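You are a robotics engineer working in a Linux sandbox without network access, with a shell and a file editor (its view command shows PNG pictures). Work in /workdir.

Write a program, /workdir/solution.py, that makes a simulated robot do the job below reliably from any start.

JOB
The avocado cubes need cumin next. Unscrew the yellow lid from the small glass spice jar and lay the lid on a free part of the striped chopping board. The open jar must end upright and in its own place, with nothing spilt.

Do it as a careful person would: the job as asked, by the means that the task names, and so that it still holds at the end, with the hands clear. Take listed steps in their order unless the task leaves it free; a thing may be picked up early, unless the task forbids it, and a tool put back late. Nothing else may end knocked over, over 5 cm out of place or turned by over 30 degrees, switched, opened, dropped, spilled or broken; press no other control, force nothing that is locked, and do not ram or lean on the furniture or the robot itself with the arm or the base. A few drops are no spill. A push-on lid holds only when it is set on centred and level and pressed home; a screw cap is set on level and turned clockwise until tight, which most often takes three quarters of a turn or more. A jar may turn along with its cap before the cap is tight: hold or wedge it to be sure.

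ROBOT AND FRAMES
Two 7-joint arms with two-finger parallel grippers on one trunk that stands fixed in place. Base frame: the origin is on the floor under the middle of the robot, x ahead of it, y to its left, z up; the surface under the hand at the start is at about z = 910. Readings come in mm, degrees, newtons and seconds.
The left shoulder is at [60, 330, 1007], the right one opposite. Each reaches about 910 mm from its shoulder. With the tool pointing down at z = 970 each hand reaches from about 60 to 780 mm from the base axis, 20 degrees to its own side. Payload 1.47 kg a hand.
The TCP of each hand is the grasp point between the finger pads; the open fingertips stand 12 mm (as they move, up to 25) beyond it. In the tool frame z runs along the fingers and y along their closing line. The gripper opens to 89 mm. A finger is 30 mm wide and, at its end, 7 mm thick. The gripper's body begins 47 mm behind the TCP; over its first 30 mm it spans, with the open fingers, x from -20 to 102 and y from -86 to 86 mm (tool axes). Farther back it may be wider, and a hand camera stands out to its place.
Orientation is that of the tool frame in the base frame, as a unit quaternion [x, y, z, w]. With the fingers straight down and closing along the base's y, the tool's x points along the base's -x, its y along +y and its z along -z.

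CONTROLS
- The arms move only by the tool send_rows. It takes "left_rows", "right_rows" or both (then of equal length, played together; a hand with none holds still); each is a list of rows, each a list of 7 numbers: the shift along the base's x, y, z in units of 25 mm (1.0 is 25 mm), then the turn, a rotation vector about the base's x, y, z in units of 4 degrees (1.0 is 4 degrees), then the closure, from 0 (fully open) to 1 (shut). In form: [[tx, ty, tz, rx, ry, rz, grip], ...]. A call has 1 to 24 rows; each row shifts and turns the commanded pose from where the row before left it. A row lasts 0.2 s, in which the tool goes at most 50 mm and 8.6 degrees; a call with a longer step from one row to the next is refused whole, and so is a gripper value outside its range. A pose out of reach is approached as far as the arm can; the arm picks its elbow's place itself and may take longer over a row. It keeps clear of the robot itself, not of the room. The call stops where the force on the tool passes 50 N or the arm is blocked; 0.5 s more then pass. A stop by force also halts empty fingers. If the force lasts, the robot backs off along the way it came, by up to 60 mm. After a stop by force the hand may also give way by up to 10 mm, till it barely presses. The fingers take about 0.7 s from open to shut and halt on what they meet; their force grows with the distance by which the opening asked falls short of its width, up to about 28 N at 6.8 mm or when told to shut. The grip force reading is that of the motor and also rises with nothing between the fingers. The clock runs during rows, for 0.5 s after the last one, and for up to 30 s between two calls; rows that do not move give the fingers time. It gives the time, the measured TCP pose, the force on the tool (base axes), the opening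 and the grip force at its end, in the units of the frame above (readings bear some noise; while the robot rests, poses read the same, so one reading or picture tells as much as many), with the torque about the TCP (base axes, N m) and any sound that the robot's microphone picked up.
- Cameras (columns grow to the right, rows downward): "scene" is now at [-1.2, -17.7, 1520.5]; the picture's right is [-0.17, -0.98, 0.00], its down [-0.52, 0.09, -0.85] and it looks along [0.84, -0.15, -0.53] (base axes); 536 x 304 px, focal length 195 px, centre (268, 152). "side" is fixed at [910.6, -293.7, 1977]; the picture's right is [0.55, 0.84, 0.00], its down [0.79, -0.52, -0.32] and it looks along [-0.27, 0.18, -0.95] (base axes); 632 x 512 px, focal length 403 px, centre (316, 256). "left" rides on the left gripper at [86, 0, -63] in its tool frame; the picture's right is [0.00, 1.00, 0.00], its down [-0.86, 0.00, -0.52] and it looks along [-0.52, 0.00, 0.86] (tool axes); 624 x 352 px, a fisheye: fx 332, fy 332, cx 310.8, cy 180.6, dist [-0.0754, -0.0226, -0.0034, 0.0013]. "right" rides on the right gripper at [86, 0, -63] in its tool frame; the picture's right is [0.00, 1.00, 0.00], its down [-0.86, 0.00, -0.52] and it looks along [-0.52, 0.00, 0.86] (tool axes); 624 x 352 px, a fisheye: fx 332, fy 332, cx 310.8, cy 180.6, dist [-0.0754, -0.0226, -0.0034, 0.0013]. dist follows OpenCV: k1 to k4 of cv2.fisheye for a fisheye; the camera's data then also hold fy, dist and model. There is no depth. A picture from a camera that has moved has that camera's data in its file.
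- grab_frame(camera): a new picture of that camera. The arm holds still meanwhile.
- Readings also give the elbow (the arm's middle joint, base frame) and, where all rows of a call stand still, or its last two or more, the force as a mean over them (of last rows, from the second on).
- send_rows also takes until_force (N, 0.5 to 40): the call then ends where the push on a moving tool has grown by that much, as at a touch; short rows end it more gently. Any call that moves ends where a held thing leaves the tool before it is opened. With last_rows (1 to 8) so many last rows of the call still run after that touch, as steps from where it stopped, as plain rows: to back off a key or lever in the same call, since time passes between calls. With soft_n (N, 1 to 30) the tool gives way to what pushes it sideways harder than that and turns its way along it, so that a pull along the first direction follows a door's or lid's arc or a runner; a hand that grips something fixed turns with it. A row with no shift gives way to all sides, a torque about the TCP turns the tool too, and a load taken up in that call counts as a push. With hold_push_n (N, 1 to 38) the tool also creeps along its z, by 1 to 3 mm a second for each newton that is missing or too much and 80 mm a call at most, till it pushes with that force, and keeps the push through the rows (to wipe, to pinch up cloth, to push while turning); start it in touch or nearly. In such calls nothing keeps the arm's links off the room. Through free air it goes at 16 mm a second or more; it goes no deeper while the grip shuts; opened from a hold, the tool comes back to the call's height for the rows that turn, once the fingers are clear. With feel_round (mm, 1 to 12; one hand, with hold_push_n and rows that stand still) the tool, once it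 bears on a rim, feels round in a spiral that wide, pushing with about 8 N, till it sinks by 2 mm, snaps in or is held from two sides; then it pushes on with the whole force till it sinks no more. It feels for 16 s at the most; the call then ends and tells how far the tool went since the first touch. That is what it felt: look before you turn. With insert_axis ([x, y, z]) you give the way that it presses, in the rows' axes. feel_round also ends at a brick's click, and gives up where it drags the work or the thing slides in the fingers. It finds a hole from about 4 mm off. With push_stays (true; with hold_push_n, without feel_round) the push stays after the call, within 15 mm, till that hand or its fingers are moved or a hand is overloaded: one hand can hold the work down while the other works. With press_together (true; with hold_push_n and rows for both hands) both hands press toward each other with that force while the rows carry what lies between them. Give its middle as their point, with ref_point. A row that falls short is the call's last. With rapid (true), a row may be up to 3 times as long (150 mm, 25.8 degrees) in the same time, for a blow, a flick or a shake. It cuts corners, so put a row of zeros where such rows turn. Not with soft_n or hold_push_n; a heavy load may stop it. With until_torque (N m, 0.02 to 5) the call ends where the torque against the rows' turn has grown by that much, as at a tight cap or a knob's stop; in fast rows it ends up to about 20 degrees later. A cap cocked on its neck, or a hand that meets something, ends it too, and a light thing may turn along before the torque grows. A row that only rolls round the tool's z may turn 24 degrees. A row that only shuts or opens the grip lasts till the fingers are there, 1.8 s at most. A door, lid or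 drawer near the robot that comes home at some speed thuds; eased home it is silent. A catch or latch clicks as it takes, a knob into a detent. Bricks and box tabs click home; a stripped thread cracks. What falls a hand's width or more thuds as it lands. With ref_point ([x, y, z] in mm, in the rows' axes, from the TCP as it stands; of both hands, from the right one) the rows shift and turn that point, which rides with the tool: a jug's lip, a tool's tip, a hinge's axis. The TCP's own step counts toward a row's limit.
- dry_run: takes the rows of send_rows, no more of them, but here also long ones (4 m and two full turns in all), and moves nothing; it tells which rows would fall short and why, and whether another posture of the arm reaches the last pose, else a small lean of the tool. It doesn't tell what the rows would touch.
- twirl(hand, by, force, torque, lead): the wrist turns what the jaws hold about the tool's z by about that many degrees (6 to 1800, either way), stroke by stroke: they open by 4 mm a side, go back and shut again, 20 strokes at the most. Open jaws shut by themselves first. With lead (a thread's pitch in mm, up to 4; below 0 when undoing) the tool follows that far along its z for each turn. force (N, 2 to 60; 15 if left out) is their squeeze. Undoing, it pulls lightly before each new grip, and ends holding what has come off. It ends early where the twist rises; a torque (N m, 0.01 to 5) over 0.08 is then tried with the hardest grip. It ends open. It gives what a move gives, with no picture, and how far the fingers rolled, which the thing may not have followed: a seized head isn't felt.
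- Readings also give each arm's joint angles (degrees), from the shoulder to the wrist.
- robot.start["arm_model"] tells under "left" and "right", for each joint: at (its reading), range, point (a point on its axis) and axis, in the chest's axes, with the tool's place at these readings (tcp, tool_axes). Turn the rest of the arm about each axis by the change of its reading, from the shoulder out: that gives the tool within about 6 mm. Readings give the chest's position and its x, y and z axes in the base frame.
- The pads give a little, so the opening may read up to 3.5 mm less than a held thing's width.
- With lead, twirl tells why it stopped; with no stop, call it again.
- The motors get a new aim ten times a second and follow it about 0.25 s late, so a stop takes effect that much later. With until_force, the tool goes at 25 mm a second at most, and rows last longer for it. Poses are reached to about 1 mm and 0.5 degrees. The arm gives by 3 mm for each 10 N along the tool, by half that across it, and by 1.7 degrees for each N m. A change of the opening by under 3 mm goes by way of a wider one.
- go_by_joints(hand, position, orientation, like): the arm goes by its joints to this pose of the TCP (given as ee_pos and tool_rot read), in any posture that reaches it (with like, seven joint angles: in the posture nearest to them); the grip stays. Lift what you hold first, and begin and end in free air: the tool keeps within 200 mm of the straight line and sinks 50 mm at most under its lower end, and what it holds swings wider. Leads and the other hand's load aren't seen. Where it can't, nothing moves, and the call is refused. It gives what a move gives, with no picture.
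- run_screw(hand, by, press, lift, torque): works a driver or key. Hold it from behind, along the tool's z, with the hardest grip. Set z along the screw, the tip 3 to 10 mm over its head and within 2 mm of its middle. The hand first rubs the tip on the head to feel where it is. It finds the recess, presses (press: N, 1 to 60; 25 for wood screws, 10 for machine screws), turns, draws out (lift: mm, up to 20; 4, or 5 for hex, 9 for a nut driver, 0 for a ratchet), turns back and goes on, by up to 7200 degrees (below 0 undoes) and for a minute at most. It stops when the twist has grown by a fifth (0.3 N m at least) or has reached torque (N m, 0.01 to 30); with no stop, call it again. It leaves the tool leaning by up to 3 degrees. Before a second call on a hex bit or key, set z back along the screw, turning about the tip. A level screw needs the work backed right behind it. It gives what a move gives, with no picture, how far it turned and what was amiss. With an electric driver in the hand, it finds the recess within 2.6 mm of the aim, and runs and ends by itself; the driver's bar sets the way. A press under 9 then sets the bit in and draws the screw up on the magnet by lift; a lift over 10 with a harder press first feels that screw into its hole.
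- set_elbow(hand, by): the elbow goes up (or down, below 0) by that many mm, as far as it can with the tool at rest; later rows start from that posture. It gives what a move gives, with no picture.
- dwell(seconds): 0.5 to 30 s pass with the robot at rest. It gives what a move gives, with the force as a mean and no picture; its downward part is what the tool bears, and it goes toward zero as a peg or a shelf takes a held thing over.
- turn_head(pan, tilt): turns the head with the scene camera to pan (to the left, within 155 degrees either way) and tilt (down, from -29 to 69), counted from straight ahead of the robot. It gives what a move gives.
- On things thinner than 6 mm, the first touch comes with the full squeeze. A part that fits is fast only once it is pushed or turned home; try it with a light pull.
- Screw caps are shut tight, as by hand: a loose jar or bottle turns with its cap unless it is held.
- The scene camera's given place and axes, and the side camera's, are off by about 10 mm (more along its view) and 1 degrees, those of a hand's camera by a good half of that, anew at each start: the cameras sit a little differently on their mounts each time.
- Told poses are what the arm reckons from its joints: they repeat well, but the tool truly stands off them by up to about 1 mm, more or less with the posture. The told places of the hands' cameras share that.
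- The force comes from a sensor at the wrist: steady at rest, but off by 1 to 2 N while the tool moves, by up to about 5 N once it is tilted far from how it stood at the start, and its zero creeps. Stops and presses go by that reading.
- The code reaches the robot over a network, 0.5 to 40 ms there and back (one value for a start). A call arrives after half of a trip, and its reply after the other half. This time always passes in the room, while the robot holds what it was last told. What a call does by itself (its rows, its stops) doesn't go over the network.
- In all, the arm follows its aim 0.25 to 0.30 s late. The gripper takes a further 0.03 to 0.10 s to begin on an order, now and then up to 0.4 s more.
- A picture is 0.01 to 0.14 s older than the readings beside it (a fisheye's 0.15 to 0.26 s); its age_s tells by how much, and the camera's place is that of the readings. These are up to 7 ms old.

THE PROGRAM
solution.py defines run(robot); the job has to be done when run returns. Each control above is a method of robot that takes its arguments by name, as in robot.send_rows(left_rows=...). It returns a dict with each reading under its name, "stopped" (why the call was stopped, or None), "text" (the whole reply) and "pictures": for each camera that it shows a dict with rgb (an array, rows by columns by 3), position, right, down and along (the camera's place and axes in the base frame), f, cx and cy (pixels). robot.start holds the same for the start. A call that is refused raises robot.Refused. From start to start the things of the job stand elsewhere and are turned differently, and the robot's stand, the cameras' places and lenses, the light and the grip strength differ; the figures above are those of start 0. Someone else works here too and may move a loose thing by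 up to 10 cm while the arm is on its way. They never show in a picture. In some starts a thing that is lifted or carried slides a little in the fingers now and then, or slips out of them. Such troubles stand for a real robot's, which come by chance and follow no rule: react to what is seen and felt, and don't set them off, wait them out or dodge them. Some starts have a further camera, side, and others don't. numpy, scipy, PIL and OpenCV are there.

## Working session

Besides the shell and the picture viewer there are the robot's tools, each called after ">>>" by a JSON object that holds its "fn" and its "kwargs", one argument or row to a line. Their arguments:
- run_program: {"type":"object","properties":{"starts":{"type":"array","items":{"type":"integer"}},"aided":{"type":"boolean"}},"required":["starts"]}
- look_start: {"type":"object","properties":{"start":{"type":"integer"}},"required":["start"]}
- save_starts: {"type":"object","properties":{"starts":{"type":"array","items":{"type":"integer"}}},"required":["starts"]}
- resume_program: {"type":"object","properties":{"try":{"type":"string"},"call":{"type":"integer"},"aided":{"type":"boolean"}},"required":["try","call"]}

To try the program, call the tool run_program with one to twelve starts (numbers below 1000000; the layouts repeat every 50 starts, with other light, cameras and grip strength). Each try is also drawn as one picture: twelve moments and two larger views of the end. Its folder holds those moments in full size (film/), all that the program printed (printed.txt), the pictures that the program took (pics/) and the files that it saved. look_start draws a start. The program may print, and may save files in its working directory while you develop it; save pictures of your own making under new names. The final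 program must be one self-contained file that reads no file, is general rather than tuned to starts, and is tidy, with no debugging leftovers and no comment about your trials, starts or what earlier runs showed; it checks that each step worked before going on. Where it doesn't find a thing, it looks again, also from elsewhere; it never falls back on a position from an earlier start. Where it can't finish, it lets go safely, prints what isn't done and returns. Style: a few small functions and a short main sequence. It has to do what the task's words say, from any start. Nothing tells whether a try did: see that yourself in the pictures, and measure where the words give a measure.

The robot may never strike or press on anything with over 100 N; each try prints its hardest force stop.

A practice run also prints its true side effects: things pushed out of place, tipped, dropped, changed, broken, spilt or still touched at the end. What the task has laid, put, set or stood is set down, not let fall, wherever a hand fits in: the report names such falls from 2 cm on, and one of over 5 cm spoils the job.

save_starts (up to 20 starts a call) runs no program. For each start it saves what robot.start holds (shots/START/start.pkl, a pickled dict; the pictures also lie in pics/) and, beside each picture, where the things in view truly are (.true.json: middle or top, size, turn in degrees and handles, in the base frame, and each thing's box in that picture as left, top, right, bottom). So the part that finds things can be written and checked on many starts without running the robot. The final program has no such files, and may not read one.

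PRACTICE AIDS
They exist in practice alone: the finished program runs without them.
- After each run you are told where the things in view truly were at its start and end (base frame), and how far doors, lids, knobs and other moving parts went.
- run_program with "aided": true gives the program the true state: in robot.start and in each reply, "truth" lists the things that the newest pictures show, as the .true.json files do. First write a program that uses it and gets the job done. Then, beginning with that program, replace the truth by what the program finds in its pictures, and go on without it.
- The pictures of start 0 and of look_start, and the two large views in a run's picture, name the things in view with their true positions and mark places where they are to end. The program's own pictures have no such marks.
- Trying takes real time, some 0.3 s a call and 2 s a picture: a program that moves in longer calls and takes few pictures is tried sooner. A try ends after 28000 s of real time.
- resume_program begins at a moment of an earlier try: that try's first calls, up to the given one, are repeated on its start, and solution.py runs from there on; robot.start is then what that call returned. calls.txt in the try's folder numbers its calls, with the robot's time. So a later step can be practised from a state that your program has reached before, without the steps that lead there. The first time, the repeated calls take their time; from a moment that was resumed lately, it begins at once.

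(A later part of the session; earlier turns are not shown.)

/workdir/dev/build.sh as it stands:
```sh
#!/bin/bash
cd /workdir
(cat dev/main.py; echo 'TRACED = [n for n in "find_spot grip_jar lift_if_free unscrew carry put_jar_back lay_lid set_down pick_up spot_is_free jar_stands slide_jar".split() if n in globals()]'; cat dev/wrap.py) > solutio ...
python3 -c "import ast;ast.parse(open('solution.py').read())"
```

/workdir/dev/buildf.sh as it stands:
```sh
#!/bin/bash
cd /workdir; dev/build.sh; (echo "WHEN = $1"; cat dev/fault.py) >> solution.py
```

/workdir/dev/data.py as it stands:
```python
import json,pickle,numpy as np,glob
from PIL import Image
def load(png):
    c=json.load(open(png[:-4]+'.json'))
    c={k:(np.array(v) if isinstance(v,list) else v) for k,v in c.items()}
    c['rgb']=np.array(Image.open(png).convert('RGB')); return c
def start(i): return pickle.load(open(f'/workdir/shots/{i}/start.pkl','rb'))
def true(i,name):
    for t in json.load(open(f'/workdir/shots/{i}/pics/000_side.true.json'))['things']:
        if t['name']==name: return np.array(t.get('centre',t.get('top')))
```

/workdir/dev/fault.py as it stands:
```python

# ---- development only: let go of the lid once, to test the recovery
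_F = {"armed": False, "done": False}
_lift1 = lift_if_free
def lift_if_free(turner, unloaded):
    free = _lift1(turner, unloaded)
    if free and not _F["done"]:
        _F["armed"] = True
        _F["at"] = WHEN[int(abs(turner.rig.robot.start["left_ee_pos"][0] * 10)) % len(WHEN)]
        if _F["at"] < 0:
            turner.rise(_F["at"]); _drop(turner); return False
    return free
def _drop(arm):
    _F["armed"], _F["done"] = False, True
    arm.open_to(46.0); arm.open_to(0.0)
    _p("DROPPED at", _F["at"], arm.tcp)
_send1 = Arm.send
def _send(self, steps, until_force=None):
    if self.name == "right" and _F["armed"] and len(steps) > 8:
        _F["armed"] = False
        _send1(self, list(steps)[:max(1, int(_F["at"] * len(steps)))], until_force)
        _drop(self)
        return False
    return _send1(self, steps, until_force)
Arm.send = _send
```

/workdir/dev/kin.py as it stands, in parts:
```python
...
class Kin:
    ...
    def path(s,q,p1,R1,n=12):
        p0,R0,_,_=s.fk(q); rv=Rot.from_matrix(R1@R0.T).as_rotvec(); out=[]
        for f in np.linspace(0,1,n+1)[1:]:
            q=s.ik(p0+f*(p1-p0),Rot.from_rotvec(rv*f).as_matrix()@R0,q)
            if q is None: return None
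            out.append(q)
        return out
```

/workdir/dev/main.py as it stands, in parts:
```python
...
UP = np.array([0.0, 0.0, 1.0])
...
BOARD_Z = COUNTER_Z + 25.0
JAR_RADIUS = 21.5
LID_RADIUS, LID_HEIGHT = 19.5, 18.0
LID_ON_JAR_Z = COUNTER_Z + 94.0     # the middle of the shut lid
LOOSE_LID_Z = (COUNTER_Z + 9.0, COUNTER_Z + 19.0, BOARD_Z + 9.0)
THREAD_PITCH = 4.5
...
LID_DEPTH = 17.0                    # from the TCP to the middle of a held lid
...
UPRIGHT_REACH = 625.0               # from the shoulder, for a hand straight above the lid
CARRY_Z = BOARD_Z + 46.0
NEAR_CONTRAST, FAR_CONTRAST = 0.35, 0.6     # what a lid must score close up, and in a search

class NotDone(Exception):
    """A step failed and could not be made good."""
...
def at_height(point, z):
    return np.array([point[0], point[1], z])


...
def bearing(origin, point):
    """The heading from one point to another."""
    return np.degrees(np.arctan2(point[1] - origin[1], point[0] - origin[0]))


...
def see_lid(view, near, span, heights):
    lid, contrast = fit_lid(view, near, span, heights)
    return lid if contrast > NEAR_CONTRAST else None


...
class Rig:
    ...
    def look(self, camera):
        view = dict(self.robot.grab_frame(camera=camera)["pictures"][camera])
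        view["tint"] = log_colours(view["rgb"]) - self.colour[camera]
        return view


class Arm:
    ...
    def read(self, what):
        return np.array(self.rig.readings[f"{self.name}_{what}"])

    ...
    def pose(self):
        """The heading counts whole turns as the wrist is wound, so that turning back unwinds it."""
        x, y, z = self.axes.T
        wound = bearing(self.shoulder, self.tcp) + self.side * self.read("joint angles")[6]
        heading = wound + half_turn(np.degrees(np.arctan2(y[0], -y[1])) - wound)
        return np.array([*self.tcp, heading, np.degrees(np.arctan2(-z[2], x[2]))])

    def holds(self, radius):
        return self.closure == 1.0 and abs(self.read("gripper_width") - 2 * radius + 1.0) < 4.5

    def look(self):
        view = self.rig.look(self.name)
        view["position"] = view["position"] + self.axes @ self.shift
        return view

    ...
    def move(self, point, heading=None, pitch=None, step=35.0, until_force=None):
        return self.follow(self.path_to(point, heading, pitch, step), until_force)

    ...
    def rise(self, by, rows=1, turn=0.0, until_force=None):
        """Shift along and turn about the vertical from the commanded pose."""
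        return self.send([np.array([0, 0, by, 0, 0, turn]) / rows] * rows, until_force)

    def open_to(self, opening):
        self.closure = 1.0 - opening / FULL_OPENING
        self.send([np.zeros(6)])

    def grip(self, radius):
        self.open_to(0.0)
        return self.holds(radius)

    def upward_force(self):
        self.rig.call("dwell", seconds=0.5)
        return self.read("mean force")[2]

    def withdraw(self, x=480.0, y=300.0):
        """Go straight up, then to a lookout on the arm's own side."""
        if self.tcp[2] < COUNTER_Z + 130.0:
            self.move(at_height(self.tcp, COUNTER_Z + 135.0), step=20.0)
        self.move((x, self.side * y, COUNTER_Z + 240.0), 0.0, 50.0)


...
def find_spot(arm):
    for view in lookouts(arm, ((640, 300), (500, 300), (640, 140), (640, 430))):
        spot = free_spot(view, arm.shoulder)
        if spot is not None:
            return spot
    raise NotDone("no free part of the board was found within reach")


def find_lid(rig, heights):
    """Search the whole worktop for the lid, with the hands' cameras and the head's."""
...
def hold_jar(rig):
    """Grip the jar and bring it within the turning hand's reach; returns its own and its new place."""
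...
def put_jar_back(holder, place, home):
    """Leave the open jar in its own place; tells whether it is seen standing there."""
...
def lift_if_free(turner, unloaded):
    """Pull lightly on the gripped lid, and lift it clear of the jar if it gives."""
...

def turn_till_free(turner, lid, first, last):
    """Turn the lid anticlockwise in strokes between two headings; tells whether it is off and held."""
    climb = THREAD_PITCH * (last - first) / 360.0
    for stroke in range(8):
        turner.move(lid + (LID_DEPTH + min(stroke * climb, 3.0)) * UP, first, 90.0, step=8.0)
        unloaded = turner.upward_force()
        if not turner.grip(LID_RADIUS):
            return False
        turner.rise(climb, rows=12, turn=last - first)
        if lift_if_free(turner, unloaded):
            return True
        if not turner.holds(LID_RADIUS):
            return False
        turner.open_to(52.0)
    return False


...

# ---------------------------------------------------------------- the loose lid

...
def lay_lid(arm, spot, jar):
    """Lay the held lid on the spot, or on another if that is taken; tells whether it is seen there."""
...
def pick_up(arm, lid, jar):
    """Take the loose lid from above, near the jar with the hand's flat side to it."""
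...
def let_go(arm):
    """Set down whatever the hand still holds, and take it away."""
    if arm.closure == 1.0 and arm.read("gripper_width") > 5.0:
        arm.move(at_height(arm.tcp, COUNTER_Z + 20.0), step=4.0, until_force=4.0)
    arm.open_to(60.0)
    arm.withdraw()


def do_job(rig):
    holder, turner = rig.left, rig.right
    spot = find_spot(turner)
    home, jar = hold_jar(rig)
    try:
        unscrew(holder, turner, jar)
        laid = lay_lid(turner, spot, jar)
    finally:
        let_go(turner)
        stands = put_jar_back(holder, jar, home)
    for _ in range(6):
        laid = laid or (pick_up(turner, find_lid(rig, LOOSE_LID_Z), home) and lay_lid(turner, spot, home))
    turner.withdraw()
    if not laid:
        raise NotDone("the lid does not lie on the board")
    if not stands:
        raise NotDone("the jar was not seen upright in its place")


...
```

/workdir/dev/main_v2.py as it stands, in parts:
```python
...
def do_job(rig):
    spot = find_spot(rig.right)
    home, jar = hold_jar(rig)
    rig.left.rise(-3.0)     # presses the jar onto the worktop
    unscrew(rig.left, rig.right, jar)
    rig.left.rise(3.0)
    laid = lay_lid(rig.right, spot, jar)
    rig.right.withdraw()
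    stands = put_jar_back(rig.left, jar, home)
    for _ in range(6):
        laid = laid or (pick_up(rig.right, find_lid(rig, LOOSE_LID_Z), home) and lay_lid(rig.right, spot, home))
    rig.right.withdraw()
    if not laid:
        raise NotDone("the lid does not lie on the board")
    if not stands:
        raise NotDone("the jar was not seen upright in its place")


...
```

```bash
cd /workdir && for s in 109 110 114 116 105; do echo == $s; sed -n '/DROPPED/,$p' runs/020_start$s/log.txt | grep -v "^carry\|^spot\|^set_down\| 440 " | cut -c1-135; done
```

```text
== 109
DROPPED at 0.0 [ 477.9  130.  1049.5]
lay_lid t=93 -> False | right [ 477.9  130.  1049.5  -17.9   89.6] w0.0 F[0.3 0.  0.1] q[ 26  37  38  58 -22  91  76]
slide_jar t=100 -> [ 468.   150.6 1004. ] | left [461.6 158.8 953.2 -58.3  15.1] w42.7 F[-0.1 -0.1 -0.3] q[  -6  -14    7  157  108   6
jar_stands t=103 -> True
put_jar_back t=106 -> True | left [ 480.8  299.9 1150.2    0.1   50. ] w75.9 F[0.2 0.4 0.2] q[-46 -51  35 135  44  54 -28]
  fit 12 right 60 [554.9  61.3 919. ] c=0.51 err [ -2.1   1.3 -11. ] tilt 90
  fit 13 right 60 [557.7  56.2 929. ] c=0.64 err [ 0.7 -3.8 -1. ] tilt 90
pick_up t=124 -> True | right [557.9  56.2 946.  -38.8  90. ] w39.9 F[ 0.4 -0.1  0.1] q[ 12  39  40  73 -25  76  90]
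  ! 133.5 ['right_rows'] ['stopped in row 5 (right hand): the force on the tool changed by as much as was asked; the comma']
  fit 15 right 40 [ 734.  -388.5  944. ] c=0.45 err [ -1.   -2.5 -10. ] tilt 89
lay_lid t=136 -> True | right [ 732.7 -385.1 1030.7   -4.8   86. ] w53.5 F[ 0.6 -0.2 -0.6] q[-18  48  35  42 -26  92   9]
== 110
DROPPED at -20.0 [ 385.   -59.2 1031.6]
lift_if_free t=102 -> True | right [ 385.   -59.7 1052.4  -45.2   90. ] w38.8 F[ 0.  -0.1 -0.5] q[ 19 -12  19 114   4  77  82]
unscrew t=102 -> None | left [384.7 -49.6 952.7 -85.6  14.4] w41.4 F[-1.3 -0.5  4.8] q[  24   -2    7  145  111   58 -145]
  ! 110.4 ['right_rows'] ['stopped in row 10 (right hand): the force on the tool changed by as much as was asked; the comm']
  fit 9 right 40 [ 729.5 -331.4  944. ] c=0.90 err [ 0.5 -1.4  0. ] tilt 0
lay_lid t=113 -> True | right [ 732.3 -329.7 1022.2    0.1   87.4] w54.0 F[ 0.1 -0.2 -0.4] q[-1 46  2 42 -1 90  0]
slide_jar t=118 -> [ 385.3  -58.4 1004. ] | left [384.9 -49.4 955.6 -85.6  14.4] w41.4 F[-0.1  0.1 -1.1] q[  24   -3    7  145  111   5
jar_stands t=122 -> True
put_jar_back t=126 -> True | left [ 480.6  300.2 1149.2    0.2   50.1] w76.0 F[ 0.  -0.2  0.4] q[-36 -47  29 136  35  49 -22]
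== 114
DROPPED at -1.0 [ 538.4   75.5 1051.2]
  fit 8 right 24 [ 535.9   76.2 1004. ] c=0.92 err [-2.1  0.2 -4. ] tilt 0
lift_if_free t=112 -> True | right [ 536.7   76.  1049.9  -10.1   90.2] w38.7 F[-0.1  0.  -0.1] q[ 29  35  21  56 -12  90  56]
unscrew t=112 -> None | left [530.9  82.4 951.1 -50.1  14.6] w42.2 F[-1.2 -1.6  3.5] q[  19   -1   -1  143  134   45 -153]
  ! 121.1 ['right_rows'] ['stopped in row 10 (right hand): the force on the tool changed by as much as was asked; the comm']
  fit 10 right 40 [ 730.9 -372.4  944. ] c=0.86 err [0.9 0.6 0. ] tilt 0
lay_lid t=124 -> True | right [ 730.4 -371.9 1019.2   -3.5   87. ] w54.1 F[-0.2  0.   0.1] q[-8 44 10 46 -7 88  3]
slide_jar t=136 -> [ 652.1  171.  1004. ] | left [645.  179.  953.9 -50.1  14.7] w42.2 F[-1.1 -0.3 -1.5] q[  10   14   -9  125  114   5
jar_stands t=139 -> True
put_jar_back t=143 -> True | left [ 480.6  300.7 1149.6    0.3   49.9] w76.2 F[-0.7 -0.8  0.2] q[-30 -45  26 137  29  46 -17]
== 116
DROPPED at -1.0 [ 542.6   64.7 1050.4]
  fit 8 right 24 [ 542.1   65.2 1004. ] c=0.86 err [-0.9  1.2 -4. ] tilt 0
lift_if_free t=111 -> True | right [ 542.2   65.  1049.4  -14.7   89.6] w38.9 F[ 0.  -0.2 -0.1] q[ 29  34  18  58 -10  90  59]
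unscrew t=111 -> None | left [537.5  70.9 953.1 -54.9  14.6] w41.2 F[-0.7 -1.6  3.5] q[  19    1   -1  140  127   48 -149]
  ! 121.4 ['right_rows'] ['stopped in row 10 (right hand): the force on the tool changed by as much as was asked; the comm']
  fit 10 right 40 [ 727.5 -388.1  944. ] c=0.92 err [-0.5 -0.1  0. ] tilt 0
lay_lid t=124 -> True | right [ 730.3 -387.7 1020.1   -4.8   87.1] w54.1 F[-0.1 -0.2  0. ] q[-8 45  7 44 -6 88  2]
slide_jar t=135 -> [ 615.6  122.2 1004. ] | left [609.7 129.  956.9 -55.   14.7] w41.2 F[-0.1 -0.3 -1.6] q[  13   10   -6  129  114   5
jar_stands t=139 -> True
put_jar_back t=143 -> True | left [ 480.6  300.8 1150.     0.1   50. ] w75.7 F[0.2 0.1 0.1] q[-31 -45  26 137  30  46 -18]
== 105
DROPPED at -10.0 [ 569.7  -72.1 1042.4]
lift_if_free t=106 -> True | right [ 571.6  -71.9 1052.7  -33.6   90.2] w38.9 F[-0.1  0.3 -0.2] q[20 20  8 77 -3 83 62]
unscrew t=106 -> None | left [566.5 -61.4 952.2 -73.4  14.6] w41.6 F[-0.4 -1.8  3.7] q[  22   20    5  117  112   50 -140]
  ! 113.9 ['right_rows'] ['stopped in row 10 (right hand): the force on the tool changed by as much as was asked; the comm']
  fit 9 right 40 [ 744. -296.  944.] c=0.85 err [ 3. -0.  0.] tilt 0
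lay_lid t=117 -> True | right [ 736.3 -294.3 1020.     2.9   85.5] w53.5 F[-0.2  0.4 -0.1] q[ 1 44  5 47 -3 85  1]
slide_jar t=122 -> [ 568.8  -71.3 1004. ] | left [566.3 -61.3 954.7 -73.4  14.7] w41.6 F[-0.9 -1.2 -2. ] q[  22   19    5  117  112   5
jar_stands t=125 -> True
put_jar_back t=129 -> True | left [ 480.1  300.5 1150.7   -0.    49.8] w75.9 F[-1.3 -0.6 -0.2] q[-30 -45  25 137  29  46 -18]
```

View /workdir/runs/020_start109/film.png

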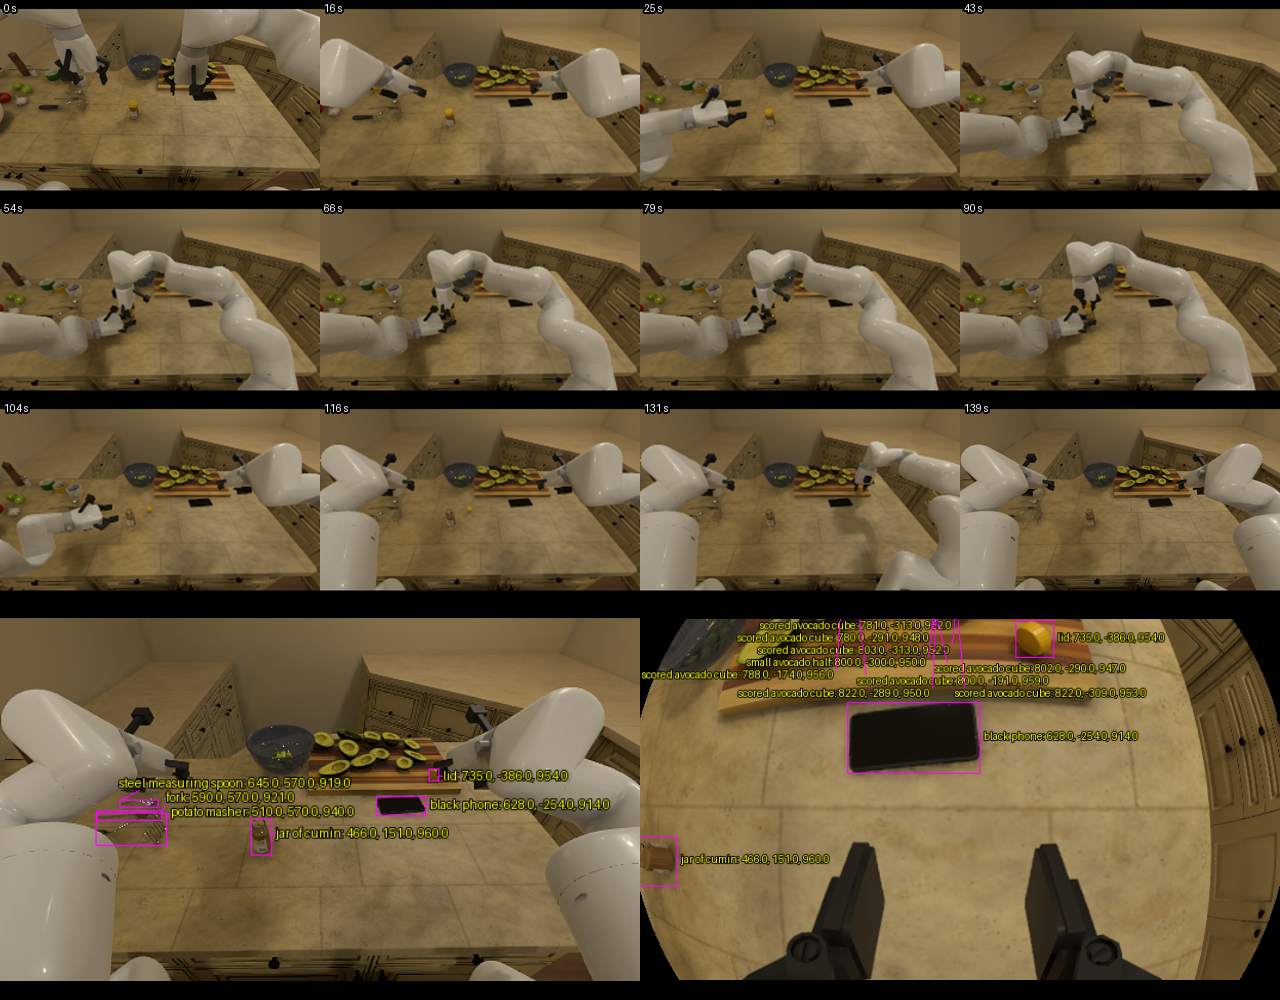

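```bash
cd /workdir && sed -n '50,70p' runs/020_start114/calls.txt | tr '\n' ';'; grep -n "lift_if\|DROP" runs/020_start114/log.txt | cut -c1-120
cat > dev/exp2.py <<'E'

def run(robot):
    np.set_printoptions(precision=2, suppress=True, linewidth=200)
    class R: pass
    def show(tag, r):
        t = r.get("truth") or []
        t = t["things"] if isinstance(t, dict) else t
        print(tag, r["right_ee_pos"], r["right_gripper_width"], "F", r["right_contact_force"], "T", r["right_torque"], "| L", r["left_gripper_width"], r["left_contact_force"], r["left_torque"],
              [(a["name"][:3], a["centre"], a.get("turn", a.get("yaw")), a["tilt"]) for a in t if a["name"] in ("lid", "jar of cumin")], [l[:90] for l in r["text"].split("\n") if "sound" in l or "heard" in l])
    show("start", robot.start)
    show("look", robot.grab_frame(camera="right"))
    show("grip", robot.send_rows(right_rows=[[0, 0, 0, 0, 0, 0, 1]]))
    show("up3", robot.send_rows(right_rows=[[0, 0, 0.04, 0, 0, 0, 1]] * 3))
    show("look", robot.grab_frame(camera="right"))
    show("down3", robot.send_rows(right_rows=[[0, 0, -0.04, 0, 0, 0, 1]] * 3))
    for i in range(4):
        show("turn", robot.send_rows(right_rows=[[0, 0, 0.0033, 0, 0, 1.667, 1]] * 3))
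        show("look", robot.grab_frame(camera="right"))
E
(sed '/^def run(robot)/,$d' dev/main.py; cat dev/exp2.py) > solution.py
```

```text
50 77.0 s dwell;51 77.7 s send_rows;52 78.7 s send_rows;53 81.7 s send_rows;54 82.7 s dwell;55 84.2 s send_rows;56 87.1 s send_rows;57 88.3 s send_rows;58 89.3 s dwell;59 91.4 s send_rows;60 92.4 s dwell;61 93.2 s send_rows;62 94.1 s send_rows;63 95.2 s send_rows;64 96.4 s send_rows;65 98.1 s send_rows;66 98.1 s grab_frame;67 100.1 s send_rows;68 101.6 s send_rows;69 102.6 s dwell;70 103.8 s send_rows;12:lift_if_free t=54 -> False | right [ 538.    75.6 1022.   -10.3   89.8] w38.7 F[-1.7 -0.2 -0.2] q[ 27  34  22  63 -12
13:lift_if_free t=66 -> False | right [ 538.5   75.6 1023.2  -10.    90. ] w38.7 F[-1.7  0.1 -1.6] q[ 28  34  20  62 -11
14:lift_if_free t=78 -> False | right [ 538.3   76.  1024.5   -9.9   90.1] w38.7 F[-1.9 -0.4 -1.3] q[ 27  34  21  62 -12
15:lift_if_free t=92 -> True | right [ 538.5   75.2 1052.3   -9.9   89.8] w38.7 F[ 0.  -0.2 -0.1] q[ 30  35  19  55 -11 
16:DROPPED at -1.0 [ 538.4   75.5 1051.2]
18:lift_if_free t=112 -> True | right [ 536.7   76.  1049.9  -10.1   90.2] w38.7 F[-0.1  0.  -0.1] q[ 29  35  21  56 -12
```

>>> {"fn": "resume_program", "kwargs": {
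  "try": "020_start114",
  "call": 69,
  "aided": true
}}

```text
start 114: the program crashed; ended at 103 s after 1 calls; force stops 0; side effects: cumin is still touched; picture: runs/021_start114/film.png
truly, at the start (base frame, mm): jar of cumin middle [651.0, 172.0, 960.0], turned -139.0 degrees; chopping board top [847.0, -235.0, 935.0], turned -90.0 degrees; lid middle [651.0, 172.0, 1004.0], turned -139.0 degrees; black phone middle [628.0, -254.0, 914.0], turned -85.0 degrees; scored avocado cube middle [742.0, -59.0, 953.0], turned 103.0 degrees; scored avocado cube middle [747.0, -80.0, 956.0], turned 103.0 degrees; scored avocado cube middle [744.0, -36.0, 951.0], turned 103.0 degrees; scored avocado cube middle [761.0, -98.0, 960.0], turned 103.0 degrees
truly, at the end (base frame, mm): jar of cumin middle [538.0, 75.0, 960.0], turned -139.0 degrees; chopping board top [847.0, -235.0, 935.0], turned -90.0 degrees; lid middle [538.0, 75.0, 1007.0], turned 179.0 degrees; third worktop cupboard drawer middle [435.0, 110.0, 761.0], slid to 0.0 (shut 0.0, open 340.0); scored avocado cube middle [755.0, -10.0, 950.0], turned 103.0 degrees; dab of avocado pulp middle [772.0, 124.0, 938.0], turned -90.0 degrees; scored avocado cube middle [744.0, -36.0, 951.0], turned 103.0 degrees; scored avocado cube middle [742.0, -59.0, 953.0], turned 103.0 degrees; scored avocado cube middle [775.0, -30.0, 950.0], turned 103.0 degrees; scored avocado cube middle [747.0, -80.0, 956.0], turned 103.0 degrees; scored avocado cube middle [765.0, -56.0, 950.0], turned 103.0 degrees; big avocado half middle [764.0, -53.0, 955.0], turned 103.0 degrees; avocado cube middle [805.0, 160.0, 940.0], turned -99.0 degrees; scored avocado cube middle [770.0, -78.0, 952.0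], turned 103.0 degrees; scored avocado cube middle [788.0, -53.0, 953.0], turned 103.0 degrees; scored avocado cube middle [761.0, -98.0, 960.0], turned 103.0 degrees
truly, parts that move: third worktop cupboard drawer slides from 0 (shut) to 340 (open) mm: 0 at the start, 0 to 0 on the way, 0 at the end
start [536.6, 76.2, 1021.7] 57.9 F [0.1, -0.1, -0.3] T [0.01, 0.02, 0.01] | L 42.9 [0.0, 0.3, 4.6] [0.04, -0.02, 0.11] [('jar', [538.0, 75.0, 960.0], -139.0, 0), ('lid', [538.0, 75.0, 1007.0], 179.0, 0)] []
Traceback (most recent call last):
  File "solution.py", line 561, in run
    show("look", robot.grab_frame(camera="right"))
    ~~~~^^^^^^^^^^^^^^^^^^^^^^^^^^^^^^^^^^^^^^^^^^
  File "solution.py", line 558, in show
    print(tag, r["right_ee_pos"], r["right_gripper_width"], "F", r["right_contact_force"], "T", r["right_torque"], "| L", r["left_gripper_width"], r["left_contact_force"], r["left_torque"],
               ~^^^^^^^^^^^^^^^^
KeyError: 'right_ee_pos'
```

```bash
cd /workdir && python3 - <<'E'
s=open('dev/exp2.py').read()
s=s.replace('print(tag, r["right_ee_pos"], r["right_gripper_width"], "F", r["right_contact_force"], "T", r["right_torque"], "| L", r["left_gripper_width"], r["left_contact_force"], r["left_torque"],','print(tag, *[r[k] for k in "right_gripper_width right_contact_force right_torque left_gripper_width left_contact_force left_torque".split() if k in r],')
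open('dev/exp2.py','w').write(s)
E
(sed '/^def run(robot)/,$d' dev/main.py; cat dev/exp2.py) > solution.py
```

```text
(no output)
```

>>> {"fn": "resume_program", "kwargs": {
  "try": "020_start114",
  "call": 69,
  "aided": true
}}

```text
start 114: the program ran to its end; ended at 111 s after 13 calls; force stops 0; side effects: cumin is still touched; cumin/cap is still touched; picture: runs/022_start114/film.png
truly, at the start (base frame, mm): jar of cumin middle [651.0, 172.0, 960.0], turned -139.0 degrees; chopping board top [847.0, -235.0, 935.0], turned -90.0 degrees; lid middle [651.0, 172.0, 1004.0], turned -139.0 degrees; black phone middle [628.0, -254.0, 914.0], turned -85.0 degrees; scored avocado cube middle [742.0, -59.0, 953.0], turned 103.0 degrees; scored avocado cube middle [747.0, -80.0, 956.0], turned 103.0 degrees; scored avocado cube middle [744.0, -36.0, 951.0], turned 103.0 degrees; scored avocado cube middle [761.0, -98.0, 960.0], turned 103.0 degrees
truly, at the end (base frame, mm): jar of cumin middle [535.0, 77.0, 960.0], turned -77.0 degrees; chopping board top [847.0, -235.0, 935.0], turned -90.0 degrees; lid middle [535.0, 76.0, 1008.0], turned -116.0 degrees; third worktop cupboard drawer middle [435.0, 110.0, 761.0], slid to 0.0 (shut 0.0, open 340.0); scored avocado cube middle [755.0, -10.0, 950.0], turned 103.0 degrees; dab of avocado pulp middle [772.0, 124.0, 938.0], turned -90.0 degrees; scored avocado cube middle [744.0, -36.0, 951.0], turned 103.0 degrees; scored avocado cube middle [742.0, -59.0, 953.0], turned 103.0 degrees; scored avocado cube middle [775.0, -30.0, 950.0], turned 103.0 degrees; scored avocado cube middle [747.0, -80.0, 956.0], turned 103.0 degrees; scored avocado cube middle [765.0, -56.0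, 950.0], turned 103.0 degrees; big avocado half middle [764.0, -53.0, 955.0], turned 103.0 degrees; avocado cube middle [805.0, 160.0, 940.0], turned -99.0 degrees; scored avocado cube middle [770.0, -78.0, 952.0], turned 103.0 degrees; scored avocado cube middle [788.0, -53.0, 953.0], turned 103.0 degrees; scored avocado cube middle [761.0, -98.0, 960.0], turned 103.0 degrees
truly, parts that move: third worktop cupboard drawer slides from 0 (shut) to 340 (open) mm: 0 at the start, 0 to 0 on the way, 0 at the end
start 57.9 [0.1, -0.1, -0.3] [0.01, 0.02, 0.01] 42.9 [0.0, 0.3, 4.6] [0.04, -0.02, 0.11] [('jar', [538.0, 75.0, 960.0], -139.0, 0), ('lid', [538.0, 75.0, 1007.0], 179.0, 0)] []
look [('jar', [538.0, 75.0, 960.0], -139.0, 0), ('lid', [538.0, 75.0, 1007.0], 179.0, 0)] []
grip 39.0 [1.3, 0.0, 0.3] [0.03, -0.06, 0.0] 42.9 [-0.7, 0.5, 5.0] [0.03, -0.05, 0.08] [('jar', [537.0, 75.0, 960.0], -139.0, 0), ('lid', [537.0, 75.0, 1008.0], 179.0, 0)] []
up3 39.0 [0.0, 0.0, -0.6] [0.0, -0.01, 0.0] 42.9 [0.1, 0.1, 4.1] [0.0, -0.02, 0.09] [('jar', [537.0, 75.0, 960.0], -139.0, 0), ('lid', [537.0, 76.0, 1010.0], 179.0, 0)] []
look [('jar', [537.0, 75.0, 960.0], -139.0, 0), ('lid', [537.0, 76.0, 1010.0], 179.0, 0)] []
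down3 39.0 [0.0, -0.5, 0.0] [-0.02, 0.0, 0.0] 42.9 [-0.9, 0.1, 5.3] [0.01, 0.0, 0.13] [('jar', [537.0, 75.0, 960.0], -139.0, 0), ('lid', [537.0, 75.0, 1008.0], 179.0, 0)] []
turn 39.0 [-2.0, 0.2, 0.1] [0.02, 0.05, -0.67] 41.3 [-0.4, -1.6, 3.7] [-0.06, 0.03, 0.79] [('jar', [537.0, 76.0, 960.0], -123.0, 0), ('lid', [537.0, 76.0, 1008.0], -163.0, 0)] []
look [('jar', [537.0, 76.0, 960.0], -123.0, 0), ('lid', [537.0, 76.0, 1008.0], -163.0, 0)] []
turn 38.7 [-0.2, 0.9, -0.2] [-0.01, -0.01, -0.82] 42.2 [-1.1, -0.5, 4.1] [0.0, -0.01, 0.9] [('jar', [536.0, 77.0, 960.0], -116.0, 0), ('lid', [536.0, 77.0, 1008.0], -155.0, 0)] []
look [('jar', [536.0, 77.0, 960.0], -116.0, 0), ('lid', [536.0, 77.0, 1008.0], -155.0, 0)] []
turn 38.7 [-1.4, 2.2, -0.4] [0.03, 0.2, -0.53] 41.3 [-0.9, -2.3, 3.3] [0.04, -0.14, 0.65] [('jar', [535.0, 77.0, 960.0], -95.0, 0), ('lid', [535.0, 77.0, 1008.0], -134.0, 0)] []
look [('jar', [535.0, 77.0, 960.0], -95.0, 0), ('lid', [535.0, 77.0, 1008.0], -134.0, 0)] []
turn 38.7 [-0.3, 2.3, -2.3] [0.07, 0.04, -0.72] 42.2 [-0.3, -2.7, 2.6] [0.07, -0.17, 0.85] [('jar', [535.0, 77.0, 960.0], -77.0, 0), ('lid', [535.0, 76.0, 1008.0], -116.0, 0)] []
look [('jar', [535.0, 77.0, 960.0], -77.0, 0), ('lid', [535.0, 76.0, 1008.0], -116.0, 0)] []
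```

```bash
cd /workdir && python3 - <<'E'
s=open('dev/main.py').read()
old=s[s.index('def turn_till_free'):s.index('# ---------------------------------------------------------------- the loose lid')]
new='''def turn_till_free(turner, lid, heading, strokes):
    """Turn the lid anticlockwise by one stroke after another; tells whether it is off and held."""
    for done, stroke in enumerate(strokes):
        turner.move(lid + (LID_DEPTH + min(done, 3)) * UP, heading, 90.0, step=8.0)
        unloaded = turner.upward_force()
        if not turner.grip(LID_RADIUS):
            return False
        turner.rise(THREAD_PITCH * stroke / 360.0, rows=12, turn=stroke)
        if lift_if_free(turner, unloaded):
            return True
        if not turner.holds(LID_RADIUS):
            return False
        turner.open_to(52.0)
    return False


def unscrew(holder, turner, lid):
    """Take the lid off the held jar, in strokes that keep clear of the holding hand."""
    middle, outward = holder.pose[3], bearing(turner.shoulder, lid)
    first, last = np.clip([middle - 40.0, middle + 40.0], outward - 160.0, outward + 160.0)
    hover, strokes = (LID_DEPTH + 36.0) * UP, [last - first] * 8
    for attempt in range(4):
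        turner.open_to(58.0)
        if not holder.holds(JAR_RADIUS) or not turner.move(lid + hover, middle, 90.0):
            raise NotDone("the hands could not get at the jar and its lid")
        lid = see_lid(turner.look(), lid, 24, [LID_ON_JAR_Z])
        if lid is None and attempt == 0:
            raise NotDone("the lid was not seen on the held jar")
        if lid is None:
            return      # it is off, but has slipped from the fingers
        turner.move(lid + hover, first, 90.0)
        if turn_till_free(turner, lid, first, strokes):
            return
        strokes[0] = 0.0    # the lid may now sit loose on the neck: pull before turning
    raise NotDone("the lid did not come off")


'''
s=s.replace(old,new)
open('dev/main.py','w').write(s)
E
dev/buildf.sh "[-1.0, -5.0]"
```

```text
(no output)
```

>>> {"fn": "run_program", "kwargs": {
  "starts": [114,116,106],
  "aided": true
}}

```text
start 114: the program ran to its end; ended at 143 s after 94 calls; force stops 0; side effects: none; picture: runs/023_start114/film.png
truly, at the start (base frame, mm): jar of cumin middle [651.0, 172.0, 960.0], turned -139.0 degrees; chopping board top [847.0, -235.0, 935.0], turned -90.0 degrees; lid middle [651.0, 172.0, 1004.0], turned -139.0 degrees; black phone middle [628.0, -254.0, 914.0], turned -85.0 degrees; scored avocado cube middle [742.0, -59.0, 953.0], turned 103.0 degrees; scored avocado cube middle [747.0, -80.0, 956.0], turned 103.0 degrees; scored avocado cube middle [744.0, -36.0, 951.0], turned 103.0 degrees; scored avocado cube middle [761.0, -98.0, 960.0], turned 103.0 degrees
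truly, at the end (base frame, mm): jar of cumin middle [651.0, 171.0, 960.0], turned -139.0 degrees; chopping board top [847.0, -235.0, 935.0], turned -90.0 degrees; black phone middle [628.0, -254.0, 914.0], turned -85.0 degrees; lid middle [732.0, -372.0, 944.0], turned -97.0 degrees; potato masher middle [510.0, 570.0, 940.0], turned -90.0 degrees; fork middle [590.0, 570.0, 921.0], turned -90.0 degrees; scored avocado cube middle [781.0, -312.0, 952.0], turned -177.0 degrees; scored avocado cube middle [780.0, -291.0, 948.0], turned -177.0 degrees; scored avocado cube middle [803.0, -313.0, 952.0], turned -177.0 degrees; small avocado half middle [800.0, -300.0, 950.0], turned -177.0 degrees; scored avocado cube middle [802.0, -290.0, 947.0], turned -177.0 degrees; steel measuring spoon middle [645.0, 570.0, 919.0], turned -90.0 degrees; scored avocado cube middle [788.0, -174.0, 956.0], turned 97.0 degrees; scored avocado cube middle [801.0, -191.0, 959.0], turned 97.0 degrees; scored avocado cube middle [822.0, -309.0, 953.0], turned -177.0 degrees; scored avocado cube middle [822.0, -289.0, 950.0], turned -177.0 degrees
truly, parts that move: fourth worktop cupboard drawer slides from 0 (shut) to 340 (open) mm: 0 at the start, 0 to 0 on the way, 0 at the end; third worktop cupboard drawer slides from 0 (shut) to 340 (open) mm: 0 at the start, 0 to 0 on the way, 0 at the end
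Done: the jar stands open and its lid lies on the board.

start 116: the program ran to its end; ended at 142 s after 92 calls; force stops 0; side effects: none; picture: runs/023_start116/film.png
truly, at the start (base frame, mm): jar of cumin middle [614.0, 123.0, 960.0], turned 90.0 degrees; chopping board top [847.0, -235.0, 935.0], turned -90.0 degrees; lid middle [614.0, 123.0, 1004.0], turned 90.0 degrees; black phone middle [628.0, -254.0, 914.0], turned -85.0 degrees
truly, at the end (base frame, mm): jar of cumin middle [614.0, 123.0, 960.0], turned 89.0 degrees; chopping board top [847.0, -235.0, 935.0], turned -90.0 degrees; black phone middle [628.0, -254.0, 914.0], turned -85.0 degrees; lid middle [732.0, -383.0, 944.0], turned 145.0 degrees; potato masher middle [510.0, 570.0, 940.0], turned -90.0 degrees; fork middle [590.0, 570.0, 921.0], turned -90.0 degrees; scored avocado cube middle [781.0, -313.0, 952.0], turned -177.0 degrees; scored avocado cube middle [780.0, -291.0, 948.0], turned -177.0 degrees; scored avocado cube middle [803.0, -313.0, 952.0], turned -177.0 degrees; small avocado half middle [800.0, -300.0, 950.0], turned -177.0 degrees; scored avocado cube middle [802.0, -290.0, 947.0], turned -177.0 degrees; steel measuring spoon middle [645.0, 570.0, 919.0], turned -90.0 degrees; scored avocado cube middle [788.0, -174.0, 956.0], turned 97.0 degrees; scored avocado cube middle [800.0, -191.0, 959.0], turned 97.0 degrees; scored avocado cube middle [822.0, -309.0, 953.0], turned -177.0 degrees; scored avocado cube middle [822.0, -289.0, 950.0], turned -177.0 degrees
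truly, parts that move: fourth worktop cupboard drawer slides from 0 (shut) to 340 (open) mm: 0 at the start, 0 to 0 on the way, 0 at the end; third worktop cupboard drawer slides from 0 (shut) to 340 (open) mm: 0 at the start, 0 to 0 on the way, 0 at the end
Done: the jar stands open and its lid lies on the board.

start 106: the program ran to its end; ended at 129 s after 90 calls; force stops 0; side effects: none; picture: runs/023_start106/film.png
truly, at the start (base frame, mm): jar of cumin middle [479.0, -206.0, 960.0], turned -124.0 degrees; chopping board top [897.0, -285.0, 935.0], turned -90.0 degrees; lid middle [479.0, -206.0, 1004.0], turned -124.0 degrees
truly, at the end (base frame, mm): jar of cumin middle [480.0, -207.0, 960.0], turned -124.0 degrees; chopping board top [897.0, -285.0, 935.0], turned -90.0 degrees; black phone middle [678.0, -304.0, 914.0], turned -85.0 degrees; potato masher middle [560.0, 520.0, 940.0], turned -90.0 degrees; fork middle [640.0, 520.0, 921.0], turned -90.0 degrees; lid middle [785.0, -304.0, 944.0], turned -35.0 degrees; steel measuring spoon middle [695.0, 520.0, 919.0], turned -90.0 degrees; fourth worktop cupboard drawer middle [485.0, -420.0, 761.0], slid to 0.0 (shut 0.0, open 340.0); scored avocado cube middle [830.0, -341.0, 948.0], turned -177.0 degrees; scored avocado cube middle [797.0, -130.0, 956.0], turned 103.0 degrees; scored avocado cube middle [831.0, -362.0, 952.0], turned -177.0 degrees; scored avocado cube middle [811.0, -148.0, 960.0], turned 103.0 degrees; scored avocado cube middle [838.0, -224.0, 956.0], turned 97.0 degrees; scored avocado cube middle [792.0, -109.0, 953.0], turned 103.0 degrees; scored avocado cube middle [851.0, -241.0, 959.0], turned 97.0 degrees; scored avocado cube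 middle [841.0, -198.0, 953.0], turned 97.0 degrees
truly, parts that move: fourth worktop cupboard drawer slides from 0 (shut) to 340 (open) mm: 0 at the start, 0 to 0 on the way, 0 at the end; third worktop cupboard drawer slides from 0 (shut) to 340 (open) mm: 0 at the start, 0 to 0 on the way, 0 at the end
Done: the jar stands open and its lid lies on the board.
```

```bash
cd /workdir && cp dev/main.py dev/main_v3.py && python3 - <<'E'
s=open('dev/main.py').read()
old=s[s.index('def turn_till_free'):s.index('# ---------------------------------------------------------------- the loose lid')]
new='''def look_on_jar(holder, turner, jar):
    """Bring the turning hand above the held jar; returns the place of the lid on it, or None."""
    turner.open_to(58.0)
    if not holder.holds(JAR_RADIUS) or not turner.move(at_height(jar, HOVER_Z), holder.pose[3], 90.0):
        raise NotDone("the hands could not get at the jar and its lid")
    return see_lid(turner.look(), jar, 24, [LID_ON_JAR_Z])


def unscrew(holder, turner, lid, maybe_loose):
    """Turn the lid anticlockwise, in strokes clear of the holding hand; tells whether it is off and held."""
    outward = bearing(turner.shoulder, lid)
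    first, last = np.clip(holder.pose[3] + np.array([-40.0, 40.0]), outward - 160.0, outward + 160.0)
    turner.move(at_height(lid, HOVER_Z), first, 90.0)
    for stroke in range(10):
        turner.move(lid + (LID_DEPTH + min(stroke, 3)) * UP, first, 90.0, step=8.0)
        unloaded = turner.upward_force()
        if not turner.grip(LID_RADIUS):
            return False
        # Turning a lid that sits loose on the neck would drag the jar round, so it is pulled first.
        if stroke > 0 or not maybe_loose:
            turner.rise(THREAD_PITCH * (last - first) / 360.0, rows=12, turn=last - first)
        if lift_if_free(turner, unloaded):
            return True
        if not turner.holds(LID_RADIUS):
            return False
        turner.open_to(52.0)
    return False


'''
s=s.replace(old,new)
s=s.replace('''CARRY_Z = BOARD_Z + 46.0
''','''HOVER_Z = LID_ON_JAR_Z + 53.0
CARRY_Z = BOARD_Z + 46.0
''')
old=s[s.index('def do_job'):s.index('def run(robot)')]
new='''def open_jar(holder, turner, jar, spot):
    """Bring the held jar's lid to the board, anew if it falls back; tells whether it is seen there."""
    for attempt in range(4):
        lid = look_on_jar(holder, turner, jar)
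        if lid is None and attempt == 0:
            raise NotDone("the lid was not seen on the held jar")
        if lid is None:
            return False
        if unscrew(holder, turner, lid, maybe_loose=attempt > 0) and lay_lid(turner, spot, jar):
            return True
        let_go(turner)
    raise NotDone("the lid did not come off")


def fetch_lost_lid(rig, spot, jar):
    """Find the lid where it has fallen and lay it on the board."""
    for _ in range(6):
        if pick_up(rig.right, find_lid(rig, LOOSE_LID_Z), jar) and lay_lid(rig.right, spot, jar):
            return rig.right.withdraw()
    raise NotDone("the lid does not lie on the board")


def do_job(rig):
    spot = find_spot(rig.right)
    home, jar = hold_jar(rig)
    try:
        laid = open_jar(rig.left, rig.right, jar, spot)
    finally:
        let_go(rig.right)
        stands = put_jar_back(rig.left, jar, home)
    if not laid:
        fetch_lost_lid(rig, spot, home)
    if not stands:
        raise NotDone("the jar was not seen upright in its place")


'''
new=new.replace("            return rig.right.withdraw()\n","            rig.right.withdraw()\n            return\n")
s=s.replace(old,new)
open('dev/main.py','w').write(s)
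f=open('dev/fault.py').read()
f=f.replace('''        _send1(self, list(steps)[:max(1, int(_F["at"] * len(steps)))], until_force)
''','''        n = int(np.ceil(_F["at"] * len(steps)))
        if n: _send1(self, list(steps)[:n], until_force)
''')
open('dev/fault.py','w').write(f)
E
dev/buildf.sh "[0.0, 0.0, 0.01, 0.5]"; python3 - <<'E'
import sys; sys.path.insert(0,'/workdir/dev')
from data import *
W=[0.0, 0.0, 0.01, 0.5]
print({i:W[int(abs(start(i)['left_ee_pos'][0]*10))%4] for i in range(20)})
E
```

```text
{0: 0.5, 1: 0.0, 2: 0.0, 3: 0.5, 4: 0.0, 5: 0.0, 6: 0.5, 7: 0.5, 8: 0.5, 9: 0.0, 10: 0.5, 11: 0.0, 12: 0.01, 13: 0.0, 14: 0.0, 15: 0.0, 16: 0.0, 17: 0.0, 18: 0.01, 19: 0.01}
```

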